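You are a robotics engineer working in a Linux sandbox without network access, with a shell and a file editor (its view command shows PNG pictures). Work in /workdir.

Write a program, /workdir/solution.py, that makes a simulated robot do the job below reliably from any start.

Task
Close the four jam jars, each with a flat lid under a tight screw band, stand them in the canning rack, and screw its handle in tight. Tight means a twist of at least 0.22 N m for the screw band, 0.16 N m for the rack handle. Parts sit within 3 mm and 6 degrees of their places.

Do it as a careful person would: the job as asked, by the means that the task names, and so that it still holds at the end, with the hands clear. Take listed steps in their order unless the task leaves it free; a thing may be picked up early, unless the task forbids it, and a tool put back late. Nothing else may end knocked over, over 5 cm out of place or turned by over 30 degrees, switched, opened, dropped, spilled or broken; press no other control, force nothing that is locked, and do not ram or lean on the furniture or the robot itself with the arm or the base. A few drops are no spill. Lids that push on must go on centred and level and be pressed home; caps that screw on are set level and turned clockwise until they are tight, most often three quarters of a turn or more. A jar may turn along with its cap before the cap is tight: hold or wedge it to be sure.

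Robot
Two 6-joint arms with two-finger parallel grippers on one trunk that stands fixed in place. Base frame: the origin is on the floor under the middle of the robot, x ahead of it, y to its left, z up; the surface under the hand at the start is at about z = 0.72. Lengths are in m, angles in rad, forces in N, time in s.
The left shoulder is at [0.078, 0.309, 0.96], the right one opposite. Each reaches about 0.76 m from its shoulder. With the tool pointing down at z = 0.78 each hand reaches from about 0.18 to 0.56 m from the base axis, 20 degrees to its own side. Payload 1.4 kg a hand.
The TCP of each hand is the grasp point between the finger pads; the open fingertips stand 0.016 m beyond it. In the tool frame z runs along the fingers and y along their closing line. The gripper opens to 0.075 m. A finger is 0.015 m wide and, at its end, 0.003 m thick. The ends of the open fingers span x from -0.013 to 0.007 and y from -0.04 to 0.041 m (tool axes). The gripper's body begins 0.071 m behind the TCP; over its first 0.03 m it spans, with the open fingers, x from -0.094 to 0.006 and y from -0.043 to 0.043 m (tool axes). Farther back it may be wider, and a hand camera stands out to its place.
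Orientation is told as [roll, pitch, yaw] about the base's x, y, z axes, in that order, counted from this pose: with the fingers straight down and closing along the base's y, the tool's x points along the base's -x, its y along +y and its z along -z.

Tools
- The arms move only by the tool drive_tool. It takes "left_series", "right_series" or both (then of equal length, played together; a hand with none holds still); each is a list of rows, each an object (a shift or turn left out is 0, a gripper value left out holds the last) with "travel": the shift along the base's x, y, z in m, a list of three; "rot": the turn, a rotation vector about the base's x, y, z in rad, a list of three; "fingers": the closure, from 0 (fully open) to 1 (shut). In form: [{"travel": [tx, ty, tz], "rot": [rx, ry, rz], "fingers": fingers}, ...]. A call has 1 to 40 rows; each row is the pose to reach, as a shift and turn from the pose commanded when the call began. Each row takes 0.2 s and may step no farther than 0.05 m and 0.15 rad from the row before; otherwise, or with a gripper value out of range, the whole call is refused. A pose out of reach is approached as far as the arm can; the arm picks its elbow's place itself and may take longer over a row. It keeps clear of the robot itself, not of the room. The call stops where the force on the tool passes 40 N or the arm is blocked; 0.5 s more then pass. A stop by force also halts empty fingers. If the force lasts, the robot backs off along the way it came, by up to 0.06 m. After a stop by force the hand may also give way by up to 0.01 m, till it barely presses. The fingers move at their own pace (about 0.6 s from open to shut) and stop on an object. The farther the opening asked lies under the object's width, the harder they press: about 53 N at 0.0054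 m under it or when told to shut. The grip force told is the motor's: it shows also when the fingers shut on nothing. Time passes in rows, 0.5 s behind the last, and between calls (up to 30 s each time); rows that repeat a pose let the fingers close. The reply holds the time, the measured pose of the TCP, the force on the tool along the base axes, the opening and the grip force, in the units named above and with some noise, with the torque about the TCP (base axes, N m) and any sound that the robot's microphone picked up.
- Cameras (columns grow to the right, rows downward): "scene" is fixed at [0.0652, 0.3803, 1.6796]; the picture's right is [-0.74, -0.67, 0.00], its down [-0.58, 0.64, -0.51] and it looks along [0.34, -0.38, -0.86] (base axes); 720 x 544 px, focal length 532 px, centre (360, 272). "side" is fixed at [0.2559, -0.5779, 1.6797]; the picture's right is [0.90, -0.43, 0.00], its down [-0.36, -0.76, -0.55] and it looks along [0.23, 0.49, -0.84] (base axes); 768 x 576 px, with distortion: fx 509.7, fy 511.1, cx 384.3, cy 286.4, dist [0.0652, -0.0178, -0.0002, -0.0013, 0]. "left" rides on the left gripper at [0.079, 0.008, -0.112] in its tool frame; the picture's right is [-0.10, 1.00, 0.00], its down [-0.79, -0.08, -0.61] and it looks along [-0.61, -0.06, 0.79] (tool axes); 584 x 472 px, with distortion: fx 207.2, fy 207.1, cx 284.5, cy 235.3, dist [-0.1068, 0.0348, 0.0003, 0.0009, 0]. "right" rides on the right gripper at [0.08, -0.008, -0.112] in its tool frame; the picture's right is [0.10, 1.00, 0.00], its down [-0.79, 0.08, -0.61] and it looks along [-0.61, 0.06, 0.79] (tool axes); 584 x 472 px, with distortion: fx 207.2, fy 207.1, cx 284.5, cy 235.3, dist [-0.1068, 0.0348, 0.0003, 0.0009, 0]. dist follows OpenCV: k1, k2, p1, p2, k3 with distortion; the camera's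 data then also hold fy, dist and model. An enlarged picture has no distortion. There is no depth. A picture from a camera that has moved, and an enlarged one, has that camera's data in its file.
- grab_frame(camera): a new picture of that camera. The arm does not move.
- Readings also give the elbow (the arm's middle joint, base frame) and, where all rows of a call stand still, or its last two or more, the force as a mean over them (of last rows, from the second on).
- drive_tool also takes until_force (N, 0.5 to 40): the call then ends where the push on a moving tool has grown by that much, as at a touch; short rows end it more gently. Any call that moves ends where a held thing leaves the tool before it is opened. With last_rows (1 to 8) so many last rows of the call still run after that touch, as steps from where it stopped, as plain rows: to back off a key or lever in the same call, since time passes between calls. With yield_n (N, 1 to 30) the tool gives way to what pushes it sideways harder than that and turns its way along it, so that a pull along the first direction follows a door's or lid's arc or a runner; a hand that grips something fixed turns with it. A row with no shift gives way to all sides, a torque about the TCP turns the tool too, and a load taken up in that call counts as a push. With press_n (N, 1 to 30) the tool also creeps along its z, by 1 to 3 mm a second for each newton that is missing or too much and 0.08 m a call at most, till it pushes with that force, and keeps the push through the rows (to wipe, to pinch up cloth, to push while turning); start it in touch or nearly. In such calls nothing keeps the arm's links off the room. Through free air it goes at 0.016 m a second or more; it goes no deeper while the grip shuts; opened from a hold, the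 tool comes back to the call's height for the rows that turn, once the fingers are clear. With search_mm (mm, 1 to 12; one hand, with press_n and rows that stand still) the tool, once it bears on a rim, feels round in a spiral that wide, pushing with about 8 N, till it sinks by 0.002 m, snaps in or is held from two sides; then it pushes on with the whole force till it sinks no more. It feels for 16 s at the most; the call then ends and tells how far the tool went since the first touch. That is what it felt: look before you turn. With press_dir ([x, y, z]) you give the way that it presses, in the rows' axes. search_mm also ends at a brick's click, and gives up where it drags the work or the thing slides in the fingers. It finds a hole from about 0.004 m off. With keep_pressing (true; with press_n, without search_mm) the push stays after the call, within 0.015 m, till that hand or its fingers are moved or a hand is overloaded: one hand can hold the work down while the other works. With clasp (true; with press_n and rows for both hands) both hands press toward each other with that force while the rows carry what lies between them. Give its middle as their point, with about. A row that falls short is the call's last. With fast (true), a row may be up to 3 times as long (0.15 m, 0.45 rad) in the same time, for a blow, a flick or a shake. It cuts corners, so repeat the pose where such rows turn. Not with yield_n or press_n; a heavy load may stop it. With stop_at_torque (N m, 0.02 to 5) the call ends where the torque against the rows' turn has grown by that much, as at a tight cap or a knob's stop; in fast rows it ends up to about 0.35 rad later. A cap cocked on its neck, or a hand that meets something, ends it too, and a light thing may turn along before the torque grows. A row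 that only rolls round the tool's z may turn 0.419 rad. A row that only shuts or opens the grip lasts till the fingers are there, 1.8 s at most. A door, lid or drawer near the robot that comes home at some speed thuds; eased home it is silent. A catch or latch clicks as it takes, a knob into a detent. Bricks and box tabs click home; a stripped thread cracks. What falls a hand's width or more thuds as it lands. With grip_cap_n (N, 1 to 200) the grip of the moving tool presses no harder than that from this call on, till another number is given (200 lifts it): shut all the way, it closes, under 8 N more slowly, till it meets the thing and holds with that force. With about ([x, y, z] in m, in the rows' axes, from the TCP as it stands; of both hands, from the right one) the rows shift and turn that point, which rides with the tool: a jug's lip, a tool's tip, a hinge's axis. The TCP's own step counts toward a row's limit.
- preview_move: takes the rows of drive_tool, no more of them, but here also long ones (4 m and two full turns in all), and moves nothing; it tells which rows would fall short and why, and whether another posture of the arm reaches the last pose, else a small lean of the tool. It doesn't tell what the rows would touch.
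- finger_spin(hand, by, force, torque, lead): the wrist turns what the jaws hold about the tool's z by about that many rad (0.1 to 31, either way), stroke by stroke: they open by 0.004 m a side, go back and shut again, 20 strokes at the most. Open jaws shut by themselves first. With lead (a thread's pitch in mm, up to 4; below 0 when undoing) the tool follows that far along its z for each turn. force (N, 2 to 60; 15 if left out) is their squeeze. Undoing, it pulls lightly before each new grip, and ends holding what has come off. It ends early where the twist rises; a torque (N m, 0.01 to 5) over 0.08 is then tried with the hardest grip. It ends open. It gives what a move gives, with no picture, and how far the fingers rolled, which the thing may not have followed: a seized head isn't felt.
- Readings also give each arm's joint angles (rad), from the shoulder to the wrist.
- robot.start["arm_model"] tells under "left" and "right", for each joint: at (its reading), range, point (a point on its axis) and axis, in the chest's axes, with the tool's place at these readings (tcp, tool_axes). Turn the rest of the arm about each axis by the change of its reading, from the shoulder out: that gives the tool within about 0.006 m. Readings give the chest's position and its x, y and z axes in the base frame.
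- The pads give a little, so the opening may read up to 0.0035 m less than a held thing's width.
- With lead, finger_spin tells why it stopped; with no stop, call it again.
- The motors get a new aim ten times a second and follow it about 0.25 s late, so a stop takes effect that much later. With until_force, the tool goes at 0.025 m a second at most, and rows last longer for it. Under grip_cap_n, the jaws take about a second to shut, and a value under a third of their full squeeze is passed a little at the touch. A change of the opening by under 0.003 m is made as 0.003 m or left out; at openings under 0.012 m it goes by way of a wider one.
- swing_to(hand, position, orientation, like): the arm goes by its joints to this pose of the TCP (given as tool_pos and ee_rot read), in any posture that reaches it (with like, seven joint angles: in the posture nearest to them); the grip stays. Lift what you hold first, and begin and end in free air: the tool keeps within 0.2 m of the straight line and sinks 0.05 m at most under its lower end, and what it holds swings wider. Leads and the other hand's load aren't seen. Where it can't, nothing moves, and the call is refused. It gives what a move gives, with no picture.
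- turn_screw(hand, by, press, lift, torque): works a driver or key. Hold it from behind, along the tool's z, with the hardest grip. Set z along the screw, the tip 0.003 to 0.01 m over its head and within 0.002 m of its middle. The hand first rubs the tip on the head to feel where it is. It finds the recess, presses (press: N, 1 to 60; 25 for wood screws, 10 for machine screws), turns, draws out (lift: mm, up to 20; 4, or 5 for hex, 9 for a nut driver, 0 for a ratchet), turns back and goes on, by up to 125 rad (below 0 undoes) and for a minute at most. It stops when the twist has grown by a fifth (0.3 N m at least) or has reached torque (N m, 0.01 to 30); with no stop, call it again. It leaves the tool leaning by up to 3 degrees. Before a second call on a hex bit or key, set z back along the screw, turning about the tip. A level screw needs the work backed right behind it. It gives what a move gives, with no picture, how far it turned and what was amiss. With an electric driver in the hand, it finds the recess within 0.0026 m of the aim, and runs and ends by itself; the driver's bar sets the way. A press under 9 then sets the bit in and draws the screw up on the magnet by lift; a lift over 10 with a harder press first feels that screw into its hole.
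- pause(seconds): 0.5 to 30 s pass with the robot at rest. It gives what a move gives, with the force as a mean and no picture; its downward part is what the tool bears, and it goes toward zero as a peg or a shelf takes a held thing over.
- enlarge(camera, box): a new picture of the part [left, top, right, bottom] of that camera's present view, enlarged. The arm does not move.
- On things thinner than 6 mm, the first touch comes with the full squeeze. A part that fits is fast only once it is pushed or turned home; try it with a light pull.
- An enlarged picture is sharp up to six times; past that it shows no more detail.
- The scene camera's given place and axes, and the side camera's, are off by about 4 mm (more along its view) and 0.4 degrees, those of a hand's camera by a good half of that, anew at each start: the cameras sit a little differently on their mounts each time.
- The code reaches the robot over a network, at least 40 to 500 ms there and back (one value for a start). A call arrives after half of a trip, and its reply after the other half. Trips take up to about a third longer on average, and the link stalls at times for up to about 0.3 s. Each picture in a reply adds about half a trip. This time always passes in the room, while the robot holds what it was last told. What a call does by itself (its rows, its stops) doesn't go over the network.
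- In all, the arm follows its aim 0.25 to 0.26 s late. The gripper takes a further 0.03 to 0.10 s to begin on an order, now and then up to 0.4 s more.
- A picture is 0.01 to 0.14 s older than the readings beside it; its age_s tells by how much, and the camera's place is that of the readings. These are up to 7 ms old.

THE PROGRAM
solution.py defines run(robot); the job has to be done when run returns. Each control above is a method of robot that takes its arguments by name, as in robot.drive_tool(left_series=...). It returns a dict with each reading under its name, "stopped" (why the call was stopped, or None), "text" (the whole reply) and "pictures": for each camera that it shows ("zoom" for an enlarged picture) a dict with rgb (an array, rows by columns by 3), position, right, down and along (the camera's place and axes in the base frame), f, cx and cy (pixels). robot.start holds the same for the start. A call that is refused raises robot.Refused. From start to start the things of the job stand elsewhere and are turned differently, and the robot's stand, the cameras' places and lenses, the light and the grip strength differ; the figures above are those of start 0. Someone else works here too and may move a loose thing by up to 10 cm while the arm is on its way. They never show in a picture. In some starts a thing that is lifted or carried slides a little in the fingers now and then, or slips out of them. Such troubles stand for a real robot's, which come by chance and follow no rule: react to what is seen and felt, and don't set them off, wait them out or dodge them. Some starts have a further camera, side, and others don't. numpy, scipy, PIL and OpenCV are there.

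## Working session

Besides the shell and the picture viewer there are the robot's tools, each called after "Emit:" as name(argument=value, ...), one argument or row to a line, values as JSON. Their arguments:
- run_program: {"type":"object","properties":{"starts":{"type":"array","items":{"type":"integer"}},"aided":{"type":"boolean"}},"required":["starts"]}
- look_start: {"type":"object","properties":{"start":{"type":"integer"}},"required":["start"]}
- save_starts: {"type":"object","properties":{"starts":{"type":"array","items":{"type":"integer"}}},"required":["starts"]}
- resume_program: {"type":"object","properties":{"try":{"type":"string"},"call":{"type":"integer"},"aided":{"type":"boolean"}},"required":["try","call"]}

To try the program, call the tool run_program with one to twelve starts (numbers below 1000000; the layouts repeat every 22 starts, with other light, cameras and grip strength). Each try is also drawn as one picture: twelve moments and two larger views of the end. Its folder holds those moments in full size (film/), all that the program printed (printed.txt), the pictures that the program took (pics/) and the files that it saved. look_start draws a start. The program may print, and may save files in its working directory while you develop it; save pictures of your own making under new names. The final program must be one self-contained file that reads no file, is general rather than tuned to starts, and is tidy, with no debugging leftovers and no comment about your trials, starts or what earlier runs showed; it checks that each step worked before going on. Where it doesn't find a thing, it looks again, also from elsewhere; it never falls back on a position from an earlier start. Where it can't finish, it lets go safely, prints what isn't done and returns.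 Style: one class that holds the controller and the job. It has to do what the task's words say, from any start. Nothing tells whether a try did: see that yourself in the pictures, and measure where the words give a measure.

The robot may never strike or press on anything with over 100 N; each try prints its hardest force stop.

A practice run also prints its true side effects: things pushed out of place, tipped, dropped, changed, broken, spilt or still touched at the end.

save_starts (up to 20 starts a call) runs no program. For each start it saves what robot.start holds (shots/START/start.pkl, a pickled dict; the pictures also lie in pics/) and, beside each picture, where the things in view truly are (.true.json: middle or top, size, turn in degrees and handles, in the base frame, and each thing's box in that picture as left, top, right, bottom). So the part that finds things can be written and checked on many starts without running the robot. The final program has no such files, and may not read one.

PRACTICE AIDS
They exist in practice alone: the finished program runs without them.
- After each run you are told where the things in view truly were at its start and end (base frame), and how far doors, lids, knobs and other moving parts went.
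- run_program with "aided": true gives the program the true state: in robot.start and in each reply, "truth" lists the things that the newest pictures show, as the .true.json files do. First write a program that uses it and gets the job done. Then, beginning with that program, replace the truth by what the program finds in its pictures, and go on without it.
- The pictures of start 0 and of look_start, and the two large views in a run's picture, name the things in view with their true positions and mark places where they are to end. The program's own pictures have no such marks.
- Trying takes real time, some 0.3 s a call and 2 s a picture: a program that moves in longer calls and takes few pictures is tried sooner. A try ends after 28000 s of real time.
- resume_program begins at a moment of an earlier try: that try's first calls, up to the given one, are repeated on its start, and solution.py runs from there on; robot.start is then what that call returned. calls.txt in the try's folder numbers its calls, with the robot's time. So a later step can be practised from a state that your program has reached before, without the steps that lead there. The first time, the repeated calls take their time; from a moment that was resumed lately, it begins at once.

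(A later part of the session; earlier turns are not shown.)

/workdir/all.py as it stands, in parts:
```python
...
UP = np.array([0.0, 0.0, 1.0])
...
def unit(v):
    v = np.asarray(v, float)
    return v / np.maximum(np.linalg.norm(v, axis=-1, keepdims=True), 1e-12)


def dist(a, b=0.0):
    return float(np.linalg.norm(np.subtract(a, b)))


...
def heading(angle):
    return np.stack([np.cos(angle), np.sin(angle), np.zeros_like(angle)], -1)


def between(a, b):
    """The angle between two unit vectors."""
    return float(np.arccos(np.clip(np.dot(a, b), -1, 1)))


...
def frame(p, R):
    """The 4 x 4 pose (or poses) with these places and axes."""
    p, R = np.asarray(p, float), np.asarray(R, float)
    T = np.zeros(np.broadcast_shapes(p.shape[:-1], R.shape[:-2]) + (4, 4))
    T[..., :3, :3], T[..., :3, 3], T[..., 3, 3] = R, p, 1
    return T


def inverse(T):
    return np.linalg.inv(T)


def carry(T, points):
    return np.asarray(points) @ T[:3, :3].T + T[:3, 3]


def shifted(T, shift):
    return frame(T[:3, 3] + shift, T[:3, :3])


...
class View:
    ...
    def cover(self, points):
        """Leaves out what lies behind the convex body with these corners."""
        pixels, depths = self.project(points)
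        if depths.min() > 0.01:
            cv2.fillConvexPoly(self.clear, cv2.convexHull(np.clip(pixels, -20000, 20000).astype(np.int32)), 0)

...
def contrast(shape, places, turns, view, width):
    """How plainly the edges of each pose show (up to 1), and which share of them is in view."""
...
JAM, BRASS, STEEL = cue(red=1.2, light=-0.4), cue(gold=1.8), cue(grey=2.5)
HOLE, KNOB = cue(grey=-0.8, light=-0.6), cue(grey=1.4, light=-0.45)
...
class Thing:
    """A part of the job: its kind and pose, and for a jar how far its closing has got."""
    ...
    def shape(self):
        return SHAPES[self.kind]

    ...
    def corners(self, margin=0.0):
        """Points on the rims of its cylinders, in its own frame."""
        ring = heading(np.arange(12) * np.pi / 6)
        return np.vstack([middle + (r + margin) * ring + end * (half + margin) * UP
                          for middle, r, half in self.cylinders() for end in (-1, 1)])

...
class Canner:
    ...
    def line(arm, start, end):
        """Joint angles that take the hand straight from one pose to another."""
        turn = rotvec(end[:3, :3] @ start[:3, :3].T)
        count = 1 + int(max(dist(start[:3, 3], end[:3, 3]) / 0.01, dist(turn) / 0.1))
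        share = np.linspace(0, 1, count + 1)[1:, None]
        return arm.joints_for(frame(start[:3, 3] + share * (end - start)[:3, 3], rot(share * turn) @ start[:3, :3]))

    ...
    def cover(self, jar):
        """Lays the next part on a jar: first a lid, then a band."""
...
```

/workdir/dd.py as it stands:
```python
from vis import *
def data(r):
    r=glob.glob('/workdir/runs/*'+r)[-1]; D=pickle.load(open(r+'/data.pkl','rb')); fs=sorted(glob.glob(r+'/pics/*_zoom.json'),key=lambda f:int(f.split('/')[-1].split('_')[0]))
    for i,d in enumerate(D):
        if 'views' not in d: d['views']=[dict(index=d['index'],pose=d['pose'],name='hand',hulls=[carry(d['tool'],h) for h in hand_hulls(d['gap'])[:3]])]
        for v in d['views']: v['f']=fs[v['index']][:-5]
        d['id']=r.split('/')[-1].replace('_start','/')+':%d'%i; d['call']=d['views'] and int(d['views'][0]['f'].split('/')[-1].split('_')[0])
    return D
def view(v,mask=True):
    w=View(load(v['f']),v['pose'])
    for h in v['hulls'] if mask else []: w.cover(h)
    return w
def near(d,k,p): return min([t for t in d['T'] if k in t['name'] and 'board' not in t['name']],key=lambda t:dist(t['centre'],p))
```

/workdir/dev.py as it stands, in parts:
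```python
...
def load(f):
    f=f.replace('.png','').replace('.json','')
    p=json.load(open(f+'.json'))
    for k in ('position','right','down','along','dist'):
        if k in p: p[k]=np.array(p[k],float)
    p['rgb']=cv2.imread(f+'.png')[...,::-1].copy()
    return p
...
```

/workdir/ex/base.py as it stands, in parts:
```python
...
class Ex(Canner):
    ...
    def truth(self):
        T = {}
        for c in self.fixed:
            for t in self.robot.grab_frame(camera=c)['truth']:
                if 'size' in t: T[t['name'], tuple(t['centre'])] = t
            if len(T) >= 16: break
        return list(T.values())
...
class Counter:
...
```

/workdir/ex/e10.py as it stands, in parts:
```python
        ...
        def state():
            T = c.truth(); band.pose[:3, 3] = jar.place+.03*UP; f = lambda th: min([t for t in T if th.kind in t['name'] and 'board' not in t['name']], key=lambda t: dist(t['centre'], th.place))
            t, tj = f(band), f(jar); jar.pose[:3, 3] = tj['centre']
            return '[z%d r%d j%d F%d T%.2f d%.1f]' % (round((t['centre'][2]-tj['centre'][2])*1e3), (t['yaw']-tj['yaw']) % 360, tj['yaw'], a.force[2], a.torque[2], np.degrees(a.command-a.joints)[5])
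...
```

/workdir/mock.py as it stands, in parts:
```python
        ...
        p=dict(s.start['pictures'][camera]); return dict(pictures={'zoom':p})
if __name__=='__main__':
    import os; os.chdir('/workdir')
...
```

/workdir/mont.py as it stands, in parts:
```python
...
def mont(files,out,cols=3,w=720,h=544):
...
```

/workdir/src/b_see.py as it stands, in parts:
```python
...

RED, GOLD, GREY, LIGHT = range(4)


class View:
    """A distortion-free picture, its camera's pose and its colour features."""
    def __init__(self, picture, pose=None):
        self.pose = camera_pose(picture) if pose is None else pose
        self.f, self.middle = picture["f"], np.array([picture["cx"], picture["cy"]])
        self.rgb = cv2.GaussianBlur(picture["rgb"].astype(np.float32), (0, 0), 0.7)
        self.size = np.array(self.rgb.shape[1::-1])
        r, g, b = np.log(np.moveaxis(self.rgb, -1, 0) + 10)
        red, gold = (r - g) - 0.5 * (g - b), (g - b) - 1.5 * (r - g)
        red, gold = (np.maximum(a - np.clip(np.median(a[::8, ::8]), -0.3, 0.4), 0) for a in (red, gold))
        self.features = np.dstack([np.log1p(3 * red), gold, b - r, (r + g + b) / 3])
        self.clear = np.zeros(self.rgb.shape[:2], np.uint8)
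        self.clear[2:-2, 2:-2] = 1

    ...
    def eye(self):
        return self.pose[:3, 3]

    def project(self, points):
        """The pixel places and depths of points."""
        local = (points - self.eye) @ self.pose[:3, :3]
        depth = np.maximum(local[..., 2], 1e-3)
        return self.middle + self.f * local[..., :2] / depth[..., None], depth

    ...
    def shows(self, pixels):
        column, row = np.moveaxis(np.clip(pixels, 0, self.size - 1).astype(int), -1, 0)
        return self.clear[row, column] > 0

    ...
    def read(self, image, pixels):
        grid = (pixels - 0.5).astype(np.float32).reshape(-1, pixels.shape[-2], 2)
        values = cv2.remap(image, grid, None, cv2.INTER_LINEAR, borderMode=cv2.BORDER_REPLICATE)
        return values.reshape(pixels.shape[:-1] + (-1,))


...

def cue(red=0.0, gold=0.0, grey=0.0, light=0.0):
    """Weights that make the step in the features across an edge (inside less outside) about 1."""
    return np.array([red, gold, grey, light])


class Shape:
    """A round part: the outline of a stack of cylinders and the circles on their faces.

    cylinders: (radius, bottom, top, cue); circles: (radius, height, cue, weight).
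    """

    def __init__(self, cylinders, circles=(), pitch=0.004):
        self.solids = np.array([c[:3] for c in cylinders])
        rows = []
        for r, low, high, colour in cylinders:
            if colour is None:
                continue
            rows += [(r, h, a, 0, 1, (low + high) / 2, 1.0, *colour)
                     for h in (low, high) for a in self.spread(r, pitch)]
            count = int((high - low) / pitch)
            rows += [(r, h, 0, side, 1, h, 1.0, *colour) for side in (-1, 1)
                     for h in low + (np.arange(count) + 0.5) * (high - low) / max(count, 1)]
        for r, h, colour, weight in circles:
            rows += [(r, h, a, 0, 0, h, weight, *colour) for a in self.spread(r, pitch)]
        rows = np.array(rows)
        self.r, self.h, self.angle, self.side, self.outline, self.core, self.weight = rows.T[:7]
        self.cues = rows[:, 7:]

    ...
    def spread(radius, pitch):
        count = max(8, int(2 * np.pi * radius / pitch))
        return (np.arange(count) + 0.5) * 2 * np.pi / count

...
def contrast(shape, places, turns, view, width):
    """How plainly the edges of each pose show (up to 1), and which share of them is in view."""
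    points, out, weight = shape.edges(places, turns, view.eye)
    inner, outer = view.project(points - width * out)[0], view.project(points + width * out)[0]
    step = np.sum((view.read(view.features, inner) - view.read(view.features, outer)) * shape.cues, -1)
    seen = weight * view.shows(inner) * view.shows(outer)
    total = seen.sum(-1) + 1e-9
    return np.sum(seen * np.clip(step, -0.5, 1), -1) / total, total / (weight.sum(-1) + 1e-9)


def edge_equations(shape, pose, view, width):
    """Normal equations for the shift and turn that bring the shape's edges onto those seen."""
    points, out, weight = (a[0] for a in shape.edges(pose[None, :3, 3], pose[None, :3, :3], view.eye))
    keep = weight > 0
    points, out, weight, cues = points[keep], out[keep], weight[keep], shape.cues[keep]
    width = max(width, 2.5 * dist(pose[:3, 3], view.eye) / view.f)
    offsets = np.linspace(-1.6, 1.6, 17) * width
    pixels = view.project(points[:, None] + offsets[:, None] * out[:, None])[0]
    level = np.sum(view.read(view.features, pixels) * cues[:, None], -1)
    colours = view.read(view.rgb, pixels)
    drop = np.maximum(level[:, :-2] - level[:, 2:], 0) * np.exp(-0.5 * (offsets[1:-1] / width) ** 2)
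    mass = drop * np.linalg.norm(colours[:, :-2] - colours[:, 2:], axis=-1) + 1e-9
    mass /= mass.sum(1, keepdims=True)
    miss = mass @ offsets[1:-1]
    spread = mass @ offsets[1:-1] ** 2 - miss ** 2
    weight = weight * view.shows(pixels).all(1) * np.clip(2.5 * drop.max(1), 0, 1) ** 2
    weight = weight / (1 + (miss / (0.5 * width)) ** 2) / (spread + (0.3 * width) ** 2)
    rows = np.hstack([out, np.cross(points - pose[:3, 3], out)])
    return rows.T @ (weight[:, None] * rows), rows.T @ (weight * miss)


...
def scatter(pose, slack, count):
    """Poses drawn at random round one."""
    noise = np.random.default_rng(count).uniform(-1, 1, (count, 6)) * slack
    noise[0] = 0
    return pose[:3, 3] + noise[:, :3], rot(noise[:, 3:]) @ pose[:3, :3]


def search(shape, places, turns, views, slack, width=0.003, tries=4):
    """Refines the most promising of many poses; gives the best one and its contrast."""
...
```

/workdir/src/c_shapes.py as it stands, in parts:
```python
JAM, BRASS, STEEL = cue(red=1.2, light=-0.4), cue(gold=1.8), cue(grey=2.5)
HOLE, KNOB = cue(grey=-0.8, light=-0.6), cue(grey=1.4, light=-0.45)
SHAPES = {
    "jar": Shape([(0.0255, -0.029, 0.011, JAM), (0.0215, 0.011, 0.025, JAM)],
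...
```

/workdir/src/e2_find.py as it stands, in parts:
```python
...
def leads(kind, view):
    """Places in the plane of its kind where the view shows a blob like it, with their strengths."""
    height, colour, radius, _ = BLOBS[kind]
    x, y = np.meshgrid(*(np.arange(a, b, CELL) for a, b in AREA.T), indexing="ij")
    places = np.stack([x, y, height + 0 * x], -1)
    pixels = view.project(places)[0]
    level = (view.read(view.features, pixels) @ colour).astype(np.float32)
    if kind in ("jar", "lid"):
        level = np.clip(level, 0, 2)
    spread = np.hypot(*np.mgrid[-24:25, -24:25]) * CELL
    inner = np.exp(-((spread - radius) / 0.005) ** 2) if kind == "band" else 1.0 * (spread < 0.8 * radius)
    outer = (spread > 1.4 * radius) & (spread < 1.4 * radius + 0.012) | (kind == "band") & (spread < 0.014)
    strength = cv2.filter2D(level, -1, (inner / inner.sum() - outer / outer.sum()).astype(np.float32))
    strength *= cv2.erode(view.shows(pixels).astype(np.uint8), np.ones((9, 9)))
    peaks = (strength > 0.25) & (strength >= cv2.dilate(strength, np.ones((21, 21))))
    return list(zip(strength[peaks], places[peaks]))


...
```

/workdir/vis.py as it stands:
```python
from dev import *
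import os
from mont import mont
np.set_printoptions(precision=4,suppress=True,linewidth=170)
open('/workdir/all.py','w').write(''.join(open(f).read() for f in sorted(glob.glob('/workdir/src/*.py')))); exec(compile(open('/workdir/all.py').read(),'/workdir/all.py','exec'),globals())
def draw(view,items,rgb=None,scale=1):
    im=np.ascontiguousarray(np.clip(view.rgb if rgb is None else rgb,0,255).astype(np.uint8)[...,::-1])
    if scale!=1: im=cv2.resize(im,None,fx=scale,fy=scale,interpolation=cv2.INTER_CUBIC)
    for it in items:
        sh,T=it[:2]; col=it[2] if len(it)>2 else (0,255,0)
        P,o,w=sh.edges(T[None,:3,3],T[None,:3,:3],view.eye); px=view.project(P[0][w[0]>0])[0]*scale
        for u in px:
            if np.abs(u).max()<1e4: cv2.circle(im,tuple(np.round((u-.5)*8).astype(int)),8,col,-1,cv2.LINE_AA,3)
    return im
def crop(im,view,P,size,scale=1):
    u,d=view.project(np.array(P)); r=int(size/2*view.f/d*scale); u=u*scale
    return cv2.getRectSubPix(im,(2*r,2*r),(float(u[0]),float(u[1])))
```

```bash
cd /workdir; cat > t20.py <<'E'
import pickle,sys,glob,numpy as np
np.set_printoptions(precision=1,suppress=True,linewidth=190)
for r in sys.argv[1:]:
  L=pickle.load(open(f'runs/{r}/state.pkl','rb'))['log']
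  for k in range(3,len(L)-1):
    for i in (0,1):
        g0,g1=L[k-1][4][i][4],L[k][4][i][4]
        if .054<g0<.057 and .066<g1<.072:
            P=[L[k+d][4][i][1][:3,3]*1e3 for d in (-1,0,1)]; F=[L[k+d][4][i][2] for d in (-2,-1,0)]
            print(r[4:],k,i,P[0],'open',P[1]-P[0],'up',P[2]-P[1],'Fz',np.array(F)[:,2],[l for d in (0,1) for l in L[k+d][3].split('\n') if 'sound' in l or 'hear' in l or 'micro' in l])
E
python3 t20.py 021_start62 021_start64 021_start50 021_start45 021_start54
```

```text
start62 94 0 [293.9 139.4 805.9] open [ 0.  -0.   0.1] up [ 2.2 -1.2 35.8] Fz [-0.3 -0.2 -0.2] []
start62 109 0 [293.9 140.1 806.5] open [ 0.2 -1.3  1.4] up [ 2.2 -1.4 37. ] Fz [-1.1 -0.8 -1. ] []
start62 139 0 [347.9 160.  806.6] open [-1.   0.2  0.1] up [ 3.3 -1.  36.2] Fz [ 0.1 -0.1  1. ] []
start64 97 0 [292.2 136.8 805.9] open [ 0.  -0.  -0.1] up [ 1.  -0.7 34.5] Fz [ 2.1 -0.5  1.2] []
start64 180 0 [303.5 260.  808.1] open [0.  0.1 0. ] up [ 1.7  0.1 35.8] Fz [-0.8  0.6  0.7] []
start64 267 1 [ 307.8 -200.   807. ] open [0.3 0.1 0.1] up [ 0.9  0.4 35.8] Fz [ 0.1  0.3 -0.1] []
start50 100 0 [311.5 133.5 808.2] open [ 1.  -0.3  0.6] up [ 1.3 -0.6 36.3] Fz [1.  0.6 0.4] []
start50 180 0 [306.7 268.8 805.9] open [-0.1  0.1 -0.1] up [ 0.6 -0.1 35.4] Fz [ 0.3  0.7 -0.4] []
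start50 261 1 [ 283.8 -456.5  806.7] open [ 0.4 -0.4 -0.1] up [ 2.9 -0.9 35.3] Fz [0.8 0.5 0.4] []
start50 294 1 [ 283.9 -456.   807.7] open [ 0.1 -0.1 -0. ] up [ 1.5 -0.4 34.4] Fz [2.1 0.1 0.2] []
start45 113 0 [307.7 135.7 806.2] open [0.1 0.2 0. ] up [ 0.6 -0.4 35.9] Fz [ 0.3 -0.2 -0.9] []
start45 219 0 [303.4 259.5 811. ] open [-0.2 -0.   0. ] up [ 1.6  0.  33.7] Fz [-0.6 -0.7 -0.2] []
start45 313 1 [ 313.3 -460.7  806.2] open [-0.4  0.2 -0.2] up [ 1.3 -0.6 35.8] Fz [0.  1.3 0.6] []
start45 335 1 [ 315.2 -457.7  806.3] open [-0.7 -0.1 -0.1] up [ 2.1 -0.2 35.5] Fz [2.4 1.8 0.1] []
start54 113 0 [290.9 155.  806.2] open [ 0.   0.2 -0.3] up [ 1.5 -1.  35.7] Fz [-1.  -0.2  0. ] []
start54 200 0 [303.7 262.7 808.4] open [ 0.5 -0.1  0.6] up [ 1.9 -0.4 35.5] Fz [ 0.7  0.  -0.6] []
start54 297 1 [ 284.2 -298.3  805.9] open [ 0.4 -0.1  0. ] up [ 1.3  0.2 34.4] Fz [-0.4 -0.8 -0.6] []
start54 391 1 [ 296.6 -382.9  806.5] open [0.4 0.4 0.1] up [ 2.  -0.5 35.1] Fz [-1.8 -1.2 -0.5] []
```

```bash
cd /workdir
cat > t21.py <<'E'
from dd import *
import collections
A=[d for r in sorted(glob.glob('runs/021*')) for d in data(r.split('/')[1])]
print(collections.Counter((d['tag'],d['kind'],d['stage'],d['held'] and d['held'][0]) for d in A))
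rng=np.random.default_rng(1); ims=[]
for key in [('sight','lid',0,None),('held','band',0,'band'),('sight','jar',1,'band'),('sight','band',0,None),('again','jar',2,None),('held','jar',2,'jar')]:
    S=[d for d in A if (d['tag'],d['kind'],d['stage'],d['held'] and d['held'][0])==key]
    for i in rng.choice(len(S),3,replace=False):
        d=S[i]; v=view(d['views'][0]); ims.append(crop(draw(v,[]),v,np.array(d['t']['centre'])+(.015*UP if d['kind']=='jar' else 0),.085))
mont(ims,'v/m.png',6,310,310)
E
python3 t21.py
```

```text
Counter({('sight', 'jar', 0, None): 53, ('sight', 'lid', 0, None): 45, ('sight', 'band', 0, None): 43, ('again', 'jar', 2, None): 41, ('survey', None, None, None): 33, ('sight', 'rack', 0, None): 32, ('held', 'jar', 0, 'jar'): 24, ('held', 'lid', 0, 'lid'): 21, ('sight', 'jar', 0, 'lid'): 21, ('sight', 'jar', 3, None): 21, ('held', 'band', 0, 'band'): 20, ('sight', 'jar', 1, 'band'): 20, ('held', 'jar', 3, 'jar'): 17, ('held', 'jar', 2, 'jar'): 15, ('sight', 'jar', 2, None): 13, ('sight', 'jar', 1, None): 5, ('sight', 'rack', 0, 'jar'): 4, ('sight', 'handle', 0, None): 1, ('held', 'handle', 0, 'handle'): 1, ('sight', 'rack', 0, 'handle'): 1, ('over', 'handle', 0, 'handle'): 1, ('held', 'jar', 1, 'jar'): 1})
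```

View /workdir/v/m.png

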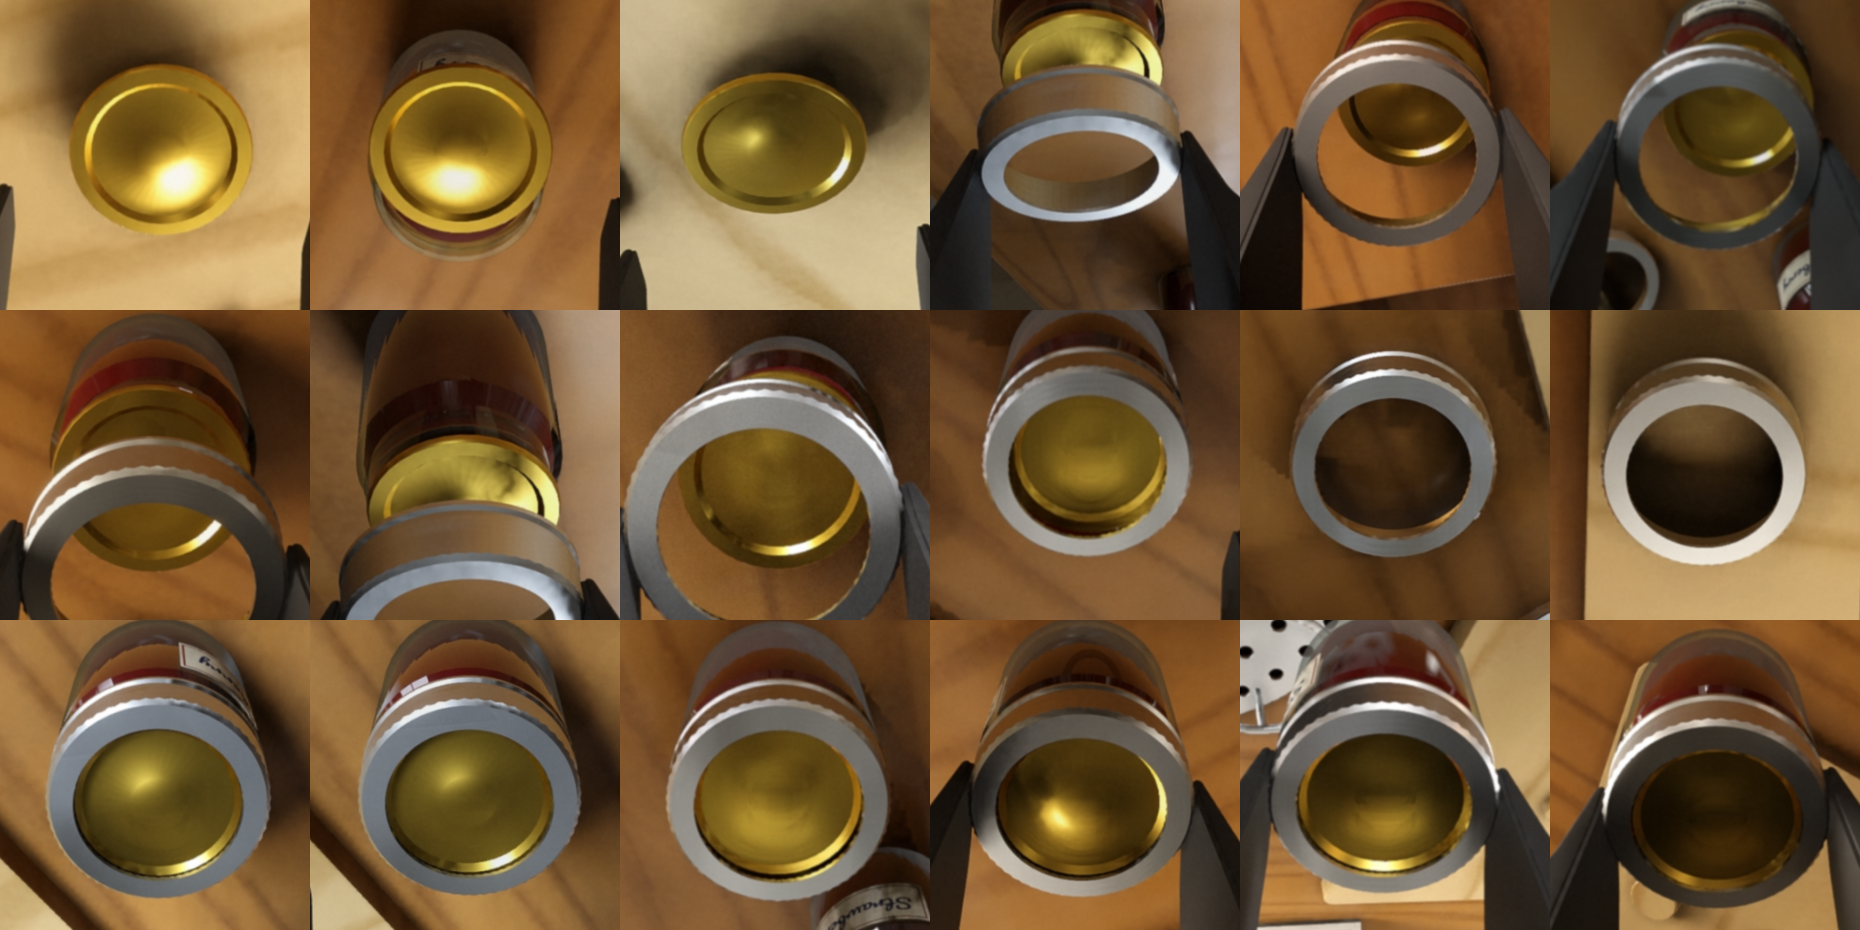

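```bash
cd /workdir; python3 - <<'E'
def sub(f,a,b,n=1):
    s=open(f).read(); assert s.count(a)==n,(f,a,s.count(a)); open(f,'w').write(s.replace(a,b))
f='src/b_see.py'
sub(f,'''RED, GOLD, GREY, LIGHT = range(4)


''','')
sub(f,'''        r, g, b = np.log(np.moveaxis(self.rgb, -1, 0) + 10)
''','''        self.logs = np.log(self.rgb + 10)
        r, g, b = np.moveaxis(self.logs, -1, 0)
''')
sub(f,'''def cue(red=0.0, gold=0.0, grey=0.0, light=0.0):
    """Weights that make the step in the features across an edge (inside less outside) about 1."""
    return np.array([red, gold, grey, light])
''','''def cue(red=0.0, gold=0.0, grey=0.0, light=0.0, any_step=0.0):
    """Weights that make the step in the features across an edge (inside less outside) about 1."""
    return np.array([red, gold, grey, light, any_step])


def sharpness(inside, outside):
    """How unlike two colours are, from 0 to 1."""
    step = np.linalg.norm(inside - outside, axis=-1)
    return step / (step + 0.25)
''')
sub(f,'''    step = np.sum((view.read(view.features, inner) - view.read(view.features, outer)) * shape.cues, -1)
''','''    step = np.sum((view.read(view.features, inner) - view.read(view.features, outer)) * shape.cues[:, :4], -1)
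    if shape.cues[:, 4].any():
        along = (outer - inner)[..., ::-1] * [0.5, -0.5]
        samples = [view.read(view.logs, pixels) for pixels in (inner, outer, inner - along, inner + along)]
        step += shape.cues[:, 4] * (sharpness(*samples[:2]) - sharpness(*samples[2:]))
''')
sub(f,'''    level = np.sum(view.read(view.features, pixels) * cues[:, None], -1)
    colours = view.read(view.rgb, pixels)
    drop = np.maximum(level[:, :-2] - level[:, 2:], 0) * np.exp(-0.5 * (offsets[1:-1] / width) ** 2)
''','''    level = np.sum(view.read(view.features, pixels) * cues[:, None, :4], -1)
    colours, logs = view.read(view.rgb, pixels), view.read(view.logs, pixels)
    drop = np.maximum(level[:, :-2] - level[:, 2:] + cues[:, 4:] * sharpness(logs[:, :-2], logs[:, 2:]), 0)
    drop *= np.exp(-0.5 * (offsets[1:-1] / width) ** 2)
''')
sub('src/e2_find.py',"@ colour)","@ colour[:4])")
E
cat > prof.py <<'E'
from dd import *
def alldata(pat='021*'): return [d for r in sorted(glob.glob('/workdir/runs/'+pat)) if os.path.exists(r+'/data.pkl') and os.path.getsize(r+'/data.pkl')>1000 for d in data(r.split('/')[-1])]
def maps(items,rs,hs):
    """mean oriented sharpness for circles (near arc, far arc) and silhouettes on an (r,h) grid"""
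    M=np.zeros((3,len(hs),len(rs))); N=M+1e-9
    for v,P in items:
        e=carry(inverse(P),v.eye); az=np.arctan2(e[1],e[0]); R,H=np.meshgrid(rs,hs)
        for k in range(3):
            A=np.linspace(-1.2,1.2,17)+k*np.pi if k<2 else None
            ang=az+(A+0*R[...,None] if k<2 else np.arccos(np.minimum(R/dist(e[:2]),1))[...,None]*np.array([-1,1]))
            L=R[...,None,None]*heading(ang)+H[...,None,None]*UP; t=heading(ang+np.pi/2) if k<2 else UP+0*L
            o=unit(np.cross(e-L,t))*.00025; a,b=(v.project(carry(P,L+s*o))[0] for s in(-1,1)); w=v.shows(a)
            M[k]+=(w*sharpness(v.read(v.logs,a),v.read(v.logs,b))).sum(-1); N[k]+=w.sum(-1)
    return M/N
def heat(M,rs,hs,z=10):
    out=[]
    for m in M:
        im=cv2.applyColorMap(np.clip(m[::-1]/M.max()*255,0,255).astype(np.uint8),cv2.COLORMAP_TURBO); px=z*(rs[1]-rs[0])*1e3
        im=cv2.resize(im,None,fx=px,fy=px,interpolation=cv2.INTER_LINEAR)
        for r in range(0,40,5):
            x=int((r-rs[0]*1e3)*z+px/2); cv2.line(im,(x,0),(x,im.shape[0]),(90,90,90)); cv2.putText(im,str(r),(x,10),0,.4,(255,255,255))
        for h in range(-55,60,5):
            y=int((hs[-1]*1e3-h)*z+px/2); cv2.line(im,(0,y),(im.shape[1],y),(90,90,90)); cv2.putText(im,str(h),(0,y),0,.4,(255,255,255))
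        out.append(im)
    return np.hstack(out)
E
cat > t22.py <<'E'
from prof import *
A=alldata(); E=cue(any_step=1.)
sh={'lid':Shape([(.025,0.001,.002,BRASS+.5*E)]),'band':Shape([(.0275,-.007,.007,None)],[(.021,.007,HOLE*.5+1.5*E,1.)],pitch=.002),'jar':Shape([(.0253,-.027,.016,JAM+.5*E),(.0213,.016,.025,JAM+.5*E)],[(.0213,.025,JAM+.5*E,2.)])}
ims=[]
for k,rs,hs,z in(('lid',(15,30),(-8,8),16),('band',(15,32),(-12,12),16),('jar',(15,32),(-38,38),9)):
    S=[d for d in A if d['kind']==k and d['stage']==0 and d['tag']=='sight' and d['t']['tilt']<2 and (k=='jar' or d['t']['centre'][2]<.76 or k=='lid')]; I=[];err=[]
    for d in S:
        v=view(d['views'][0]); P0=frame(d['t']['centre'],np.eye(3)); sl=np.array([.004,.004,.004,.003,.003,.01])
        P,sc=search(sh[k],*scatter(P0,sl*[1,1,.5,0,0,0],200),[v],sl,.002); e=P[:3,3]-P0[:3,3]; ray=unit(P0[:3,3]-v.eye)
        err.append([e@ray*1e3,e@ray/dist(P0[:3,3],v.eye)*100,dist(e-(e@ray)*ray)*1e3,sc]); I.append((v,P))
    err=np.array(err); print(k,len(S),np.median(err,0).round(2),err.std(0).round(2))
    rs=np.arange(*rs,.2)/1e3; hs=np.arange(*hs,.2)/1e3; ims.append(heat(maps(I,rs,hs),rs,hs,z))
W=max(ims[0].shape[1],ims[1].shape[1]); L=np.vstack([np.pad(i,((0,0),(0,W-i.shape[1]),(0,0))) for i in ims[:2]]); H=max(L.shape[0],ims[2].shape[0])
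cv2.imwrite('v/m.png',np.hstack([np.pad(i,((0,H-i.shape[0]),(0,0),(0,0))) for i in (L,ims[2])]))
E
time python3 t22.py
```

```text
lid 42 [2.46 1.4  1.4  1.  ] [1.48 0.87 0.86 0.07]
band 13 [2.16 1.2  1.46 0.99] [0.65 0.36 0.55 0.03]
jar 73 [-2.41 -1.37  1.69  0.51] [3.34 1.86 1.13 0.16]
real	0m39.589s
user	0m36.380s
sys	0m3.525s
```

View /workdir/v/m.png

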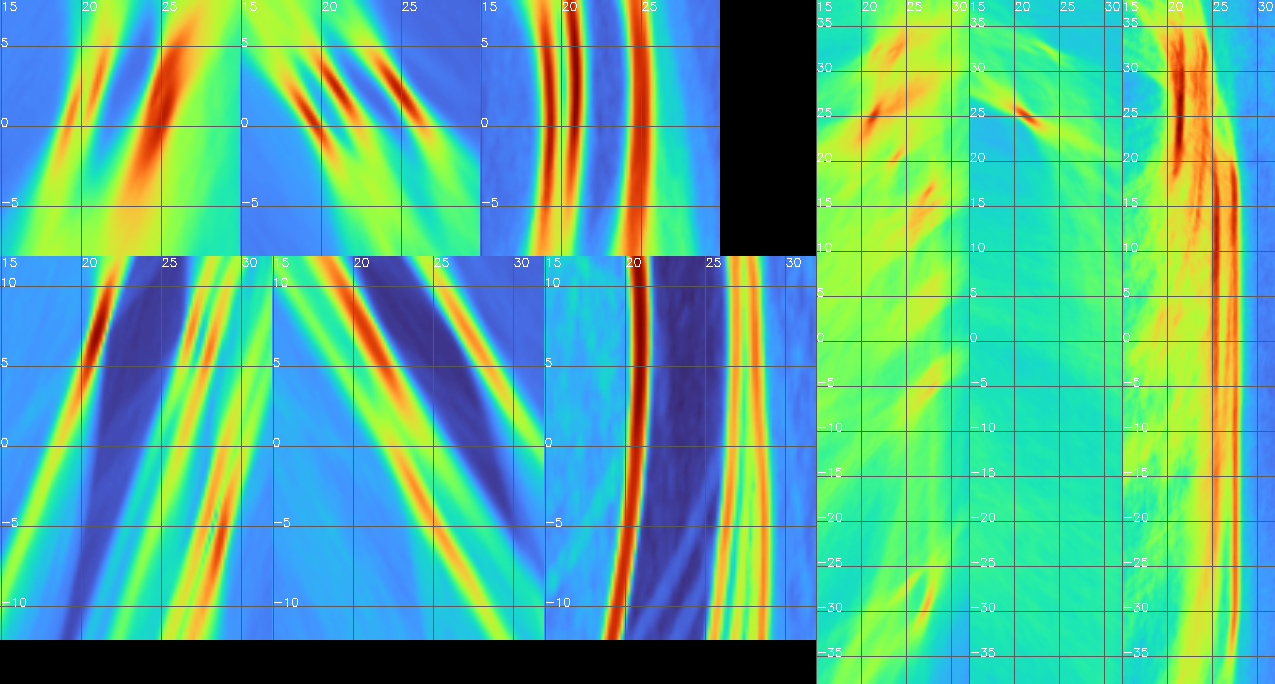

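```bash
cd /workdir; python3 - <<'E'
def sub(f,a,b,n=1):
    s=open(f).read(); assert s.count(a)==n,(f,a,s.count(a)); open(f,'w').write(s.replace(a,b))
s=open('src/c_shapes.py').read()
a=s.index('SHAPES = {'); b=s.index('PLATE =')
s=s[:a]+'''EDGE = cue(any_step=1.0)
JAM_BODY = [(0.0256, -0.027, 0.018, JAM + 0.5 * EDGE), (0.0215, 0.018, 0.025, JAM + 0.5 * EDGE)]
SHAPES = {
    "jar": Shape(JAM_BODY, [(0.0215, 0.025, JAM + EDGE, 2.0)], [(0.0277, -0.03, 0.018, 1.5 * EDGE, 1.0)]),
    "lid": Shape([(0.02465, 0.0007, 0.002, BRASS + 0.7 * EDGE)], pitch=0.003),
    "band": Shape([(0.0275, -0.007, 0.007, None)],
                  [(0.02655, 0.007, 0.6 * STEEL + EDGE, 0.7), (0.0208, 0.007, 0.5 * HOLE + EDGE, 1.0)], pitch=0.003),
    "handle": Shape([(0.008, -0.051, -0.035, STEEL), (0.004, -0.035, 0.025, STEEL),
                     (0.0155, 0.028, 0.046, KNOB), (0.011, 0.046, 0.051, KNOB)], pitch=0.003),
}
'''+s[b:]
open('src/c_shapes.py','w').write(s)
sub('src/b_see.py','''    cylinders: (radius, bottom, top, cue); circles: (radius, height, cue, weight).
    """

    def __init__(self, cylinders, circles=(), pitch=0.004):''','''    cylinders: (radius, bottom, top, cue); circles: (radius, height, cue, weight);
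    glass: cylinders that hide nothing, as (radius, bottom, top, cue, weight).
    """

    def __init__(self, cylinders, circles=(), glass=(), pitch=0.004):''')
sub('src/b_see.py','''        for r, low, high, colour in cylinders:
            if colour is None:
                continue
            rows += [(r, h, a, 0, 1, (low + high) / 2, 1.0, *colour)
                     for h in (low, high) for a in self.spread(r, pitch)]
            count = int((high - low) / pitch)
            rows += [(r, h, 0, side, 1, h, 1.0, *colour) for side in (-1, 1)
''','''        for r, low, high, colour, weight in [(*c, 1.0) for c in cylinders if c[3] is not None] + list(glass):
            rows += [(r, h, a, 0, 1, (low + high) / 2, weight, *colour)
                     for h in (low, high) for a in self.spread(r, pitch)]
            count = int((high - low) / pitch)
            rows += [(r, h, 0, side, 1, h, weight, *colour) for side in (-1, 1)
''')
E
cat > t23.py <<'E'
from prof import *
# which things moved without being handled
for r in sorted(glob.glob('runs/021*')):
    D=data(r.split('/')[1]); last={}; out=[]; prev=None
    for d in D:
        for t in d['T']:
            k=t['name'].split()[-1]; p=np.array(t['centre'])
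            if k not in('jar','lid','band','handle','rack'): continue
            known=last.setdefault(k,[])
            if not any(dist(p,q)<.015 for q in known):
                if d is not D[0] and not (d['kind'] and dist(p,d['t']['centre'])<.045): out.append('%s@%s %s (during %s %s %s)'%(k,d['id'].split(':')[1],p.round(2),d['tag'],d['kind'],d['kind'] and d['guess'][:2,3].round(2)))
                known.append(p)
    print(r[5:],*out,sep='\n   ')
E
python3 t23.py | cut -c1-150
```

```text
021_start45
   band@40 [0.38 0.28 0.73] (during survey None None)
021_start47
021_start50
   band@52 [ 0.23 -0.39  0.73] (during sight jar [ 0.28 -0.46])
021_start54
   jar@51 [ 0.3  -0.38  0.75] (during survey None None)
   band@51 [ 0.36 -0.25  0.73] (during survey None None)
021_start62
021_start64
   jar@57 [ 0.26 -0.23  0.75] (during held lid [ 0.31 -0.2 ])
   lid@59 [ 0.16 -0.55  0.94] (during survey None None)
```

```bash
cd /workdir; cat > t24.py <<'E'
import sys,time
from prof import *
A=alldata(); rng=np.random.default_rng(0); bad=[]
def refine(sh,P,V,sl,reach,w=.003):
    return search(sh,*scatter(P,reach,400),V,sl,w,3)
def test(name,S,sh,off,sl,reach,vi=0,truth=lambda d:d['t']):
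    err=[];t0=time.time()
    for d in S:
        V=[view(v) for v in d['views'] if (v['name'] in('scene','side'))==bool(vi)][:1]; t=truth(d)
        if not V: continue
        v=V[0]; P0=frame(t['centre'],np.eye(3)); R=[]
        if d['held'] and d['tag']!='held' and not vi:
            h=Thing(d['held'][0],d['tool']@d['held'][1]); c=carry(h.pose,h.corners(.001))
            if h.kind=='band':
                ring=heading(np.arange(13)*np.pi/6)
                for i in range(12): v.cover(carry(h.pose,np.array([r*a+z*UP for r in(.019,.0305) for a in ring[i:i+2] for z in(-.008,.008)])))
            else: v.cover(c)
        if contrast(sh,P0[None,:3,3],P0[None,:3,:3],v,.001)[1][0]<(.8 if vi else .2): continue
        for _ in range(2): R.append(refine(sh,shifted(P0,rng.uniform(-1,1,3)*off),V,np.array(sl),np.array(reach)))
        P,sc=R[0]; e=P[:3,3]-P0[:3,3]; ray=unit(P0[:3,3]-v.eye)
        err.append([e@ray*1e3,dist(e[:2])*1e3,e[2]*1e3,np.degrees(between(P[:3,2],UP)),sc,dist(P[:3,3],R[1][0][:3,3])*1e3])
        if err[-1][1]>3.5 or err[-1][5]>1 or sc<.4: bad.append(crop(draw(v,[(sh,P),(sh,P0,(0,0,255))]),v,P0[:3,3],.1)); cv2.putText(bad[-1],'%s %.2f'%(d['id'][4:],sc),(5,30),0,1,(0,255,255),2)
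    err=np.array(err); print('%-10s n%d ray/xy/z/tilt/score/rep med'%(name,len(err)),np.median(err,0).round(2),'sd',err.std(0).round(2)[:3],'max',err.max(0).round(1)[[1,3,5]],'minsc %.2f'%err[:,4].min(),'%.2fs'%((time.time()-t0)/len(err)/2))
    return err
sel=lambda k,st=0,tags=('sight','again'),held=0:[d for d in A if d['kind']==k and d['stage'] in np.ravel(st) and d['tag'] in tags and d['t']['tilt']<2 and (held==0 or (d['held'] and d['held'][0])==held)]
free=[.005,.005,.005,.1,.1,.01]; flat=[.005,.005,.005,1e-4,1e-4,.01]; lvl=[.005,.005,1e-4,1e-4,1e-4,.01]; r3=[.007,.007,.003,0,0,0]; o3=np.array([.005,.005,.002])
if __name__=='__main__':
  for w in sys.argv[1:]:
    if w=='lid': test('lid',sel('lid'),SHAPES['lid'],o3,free,r3); test('lid flat',sel('lid'),SHAPES['lid'],o3,flat,r3); test('lid far',sel('lid'),SHAPES['lid'],o3,[.02,.02,.02,1e-4,1e-4,.01],r3,1)
    if w=='under': test('under band',sel('jar',1,held='band'),SHAPES['lid'],o3,flat,r3,truth=lambda d:near(d,'lid',d['t']['centre']))
    if w=='band': test('band',sel('band'),SHAPES['band'],o3,free,r3); test('band far',sel('band'),SHAPES['band'],o3,[.02,.02,.02,1e-4,1e-4,.01],r3,1)
    if w=='on': test('band on',sel('jar',(2,3)),SHAPES['band'],o3,free,r3,truth=lambda d:near(d,'band',d['t']['centre']))
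    if w=='jar': test('jar',sel('jar'),SHAPES['jar'],o3*[1,1,0],lvl,[.007,.007,0,0,0,0]); test('jar z',sel('jar'),SHAPES['jar'],o3,flat,r3)
  if bad: mont(bad[:18],'v/m.png',6,300,300)
E
python3 t24.py lid under > m1.txt & python3 t24.py band on; wait; cat m1.txt; python3 t24.py jar
```

```text
band       n26 ray/xy/z/tilt/score/rep med [-0.68  1.54  0.42  0.3   0.95  0.03] sd [0.72 0.76 0.51] max [3.2 0.9 0.2] minsc 0.84 0.08s
band far   n8 ray/xy/z/tilt/score/rep med [-4.63  4.44  1.93  0.    0.75  0.15] sd [0.84 0.91 0.42] max [6.4 0.  0.4] minsc 0.67 0.16s
band on    n75 ray/xy/z/tilt/score/rep med [-0.6   1.38  0.22  0.25  0.93  0.02] sd [0.85 0.79 0.49] max [ 5.1 14.8  0.5] minsc 0.74 0.08s
lid        n42 ray/xy/z/tilt/score/rep med [ 0.29  1.56 -0.62  0.88  1.    0.04] sd [1.31 0.91 1.01] max [4.4 9.3 1.6] minsc 0.62 0.07s
lid flat   n42 ray/xy/z/tilt/score/rep med [ 0.04  1.48 -0.51  0.    1.    0.02] sd [2.73 1.37 2.3 ] max [7.2 0.  2.3] minsc 0.65 0.06s
lid far    n10 ray/xy/z/tilt/score/rep med [-12.28  10.37   6.27   0.     0.96   0.22] sd [4.41 4.   2.18] max [16.3  0.   0.5] minsc 0.88 0.19s
under band n20 ray/xy/z/tilt/score/rep med [ 0.2   1.69 -0.48  0.    0.77  0.07] sd [3.14 1.47 2.98] max [5.3 0.  9.1] minsc 0.19 0.07s
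jar        n73 ray/xy/z/tilt/score/rep med [0.21 1.85 0.08 0.   0.54 0.  ] sd [1.4  1.21 0.13] max [6.6 0.  9.8] minsc 0.20 0.15s
jar z      n73 ray/xy/z/tilt/score/rep med [-0.63  1.78  0.55  0.    0.55  0.01] sd [3.39 2.05 2.76] max [11.1  0.  15.8] minsc 0.23 0.14s
```

View /workdir/v/m.png

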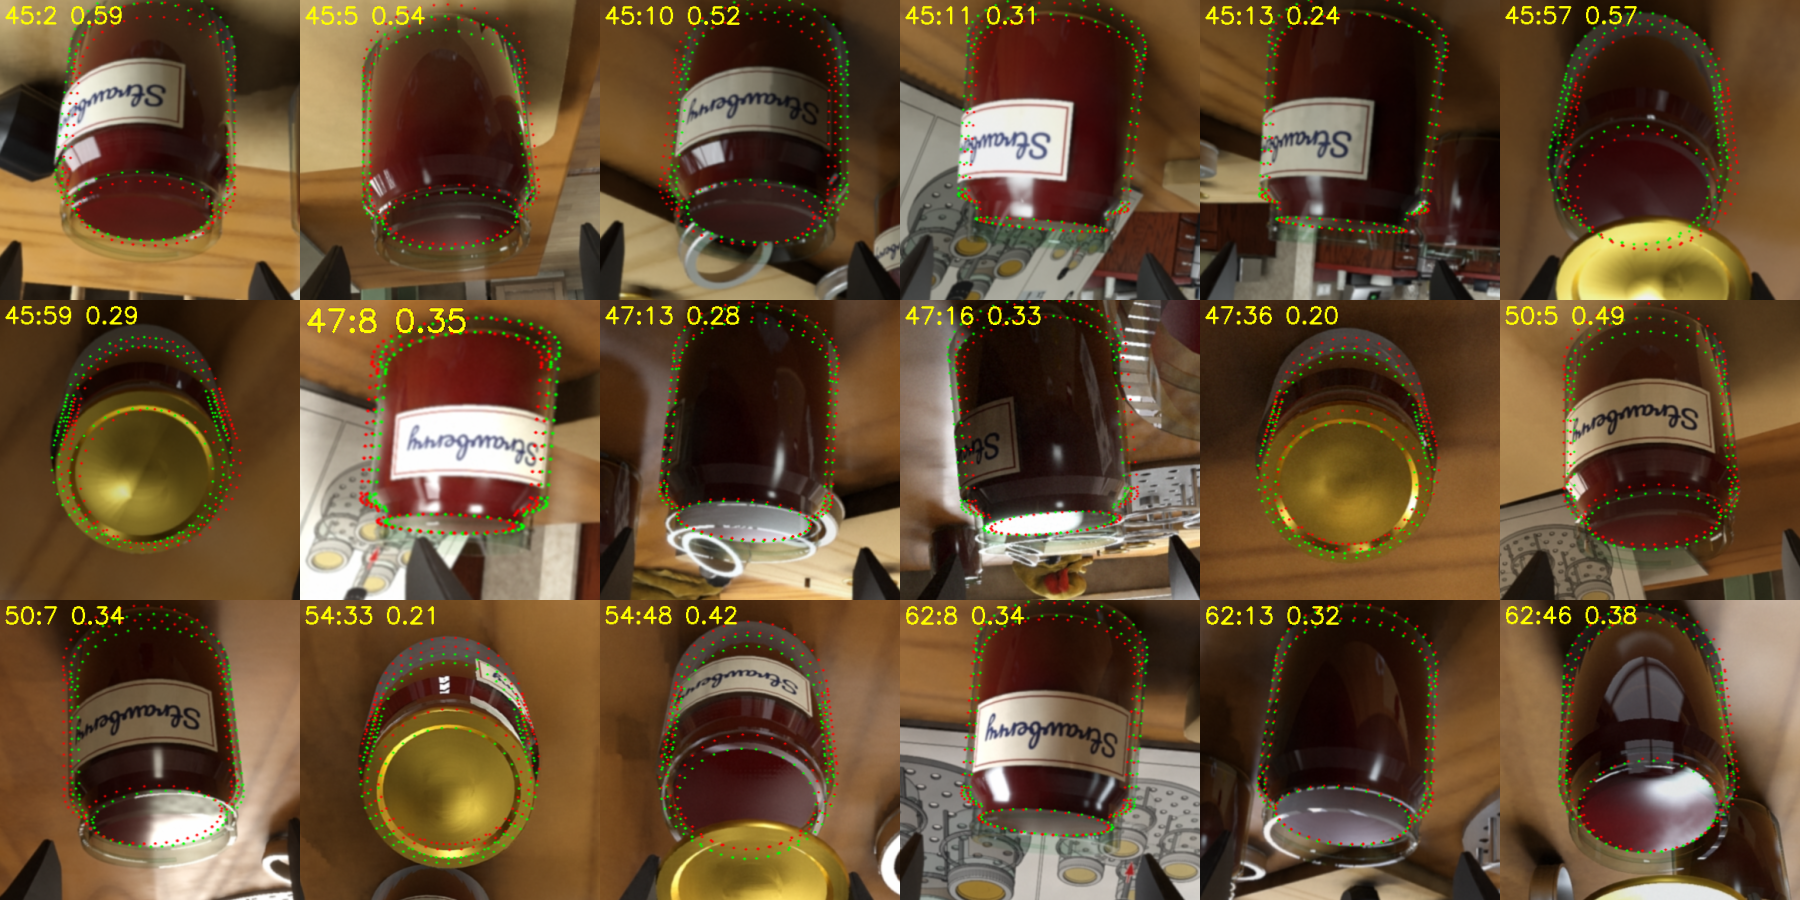

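```bash
cd /workdir; cat > t25.py <<'E'
from t24 import *
E=EDGE; import t24
C={'a':Shape([(.02465,.0007,.002,BRASS+.7*E)],[(.0206,.002,E,1.),(.01905,.0007,E,1.)],pitch=.003),
 'b':Shape([(.02465,.0003,.0018,.6*BRASS+1.2*E)],[(.0206,.002,1.3*E,1.)],pitch=.003),
 'c':Shape([(.02465,-.0005,.0018,.5*BRASS+1.2*E)],[(.0206,.002,1.3*E,1.),(.01905,.0007,1.3*E,1.)],pitch=.003)}
C['a'].solids[0,2]=C['c'].solids[0,2]=.0007
for k in sys.argv[1:]:
    sh=C[k]; print(k)
    S=[d for d in sel('lid') if d['t']['centre'][2]<.787]
    test('lid',S,sh,o3,free,r3); test('lid flat',S,sh,o3,flat,r3); bad.clear(); test('under band',sel('jar',1,held='band'),sh,o3,flat,r3,truth=lambda d:near(d,'lid',d['t']['centre']))
if bad: mont(bad[:12],'v/m.png',6,300,300)
E
python3 t25.py a b > m1.txt & sleep 12; python3 t25.py c; wait; cat m1.txt;  python3 t25.py c >/dev/null
```

```text
c
lid        n41 ray/xy/z/tilt/score/rep med [-0.59  1.73  0.12  0.5   0.63  0.06] sd [1.69 1.5  0.91] max [ 6.4 10.   6.2] minsc 0.50 0.10s
lid flat   n41 ray/xy/z/tilt/score/rep med [-0.18  1.54 -0.16  0.    0.63  0.02] sd [4.09 2.84 2.69] max [12.   0.  14.4] minsc 0.30 0.09s
under band n20 ray/xy/z/tilt/score/rep med [ 0.26  1.47 -0.4   0.    0.46  0.04] sd [1.15 0.92 1.28] max [ 4.   0.  15.9] minsc 0.22 0.10s
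a
lid        n41 ray/xy/z/tilt/score/rep med [-0.73  1.91  0.24  1.41  0.64  0.04] sd [1.32 1.25 0.87] max [ 5.1 10.   4.4] minsc 0.36 0.09s
lid flat   n41 ray/xy/z/tilt/score/rep med [-0.18  1.53 -0.17  0.    0.65  0.02] sd [1.6  1.19 1.12] max [6.2 0.  0.3] minsc 0.35 0.09s
under band n20 ray/xy/z/tilt/score/rep med [-0.37  1.51 -0.12  0.    0.49  0.06] sd [0.99 0.98 1.09] max [4.2 0.  0.8] minsc 0.22 0.09s
b
lid        n41 ray/xy/z/tilt/score/rep med [-0.05  1.58 -0.07  0.75  0.66  0.05] sd [1.38 0.92 1.22] max [ 4.3 12.2  1.6] minsc 0.36 0.08s
lid flat   n41 ray/xy/z/tilt/score/rep med [ 0.05  1.64 -0.32  0.    0.67  0.02] sd [1.09 1.07 0.63] max [6.4 0.  0.5] minsc 0.35 0.08s
under band n20 ray/xy/z/tilt/score/rep med [ 0.13  1.54 -0.17  0.    0.5   0.14] sd [3.92 1.98 3.47] max [ 7.7  0.  12.6] minsc 0.28 0.08s
```

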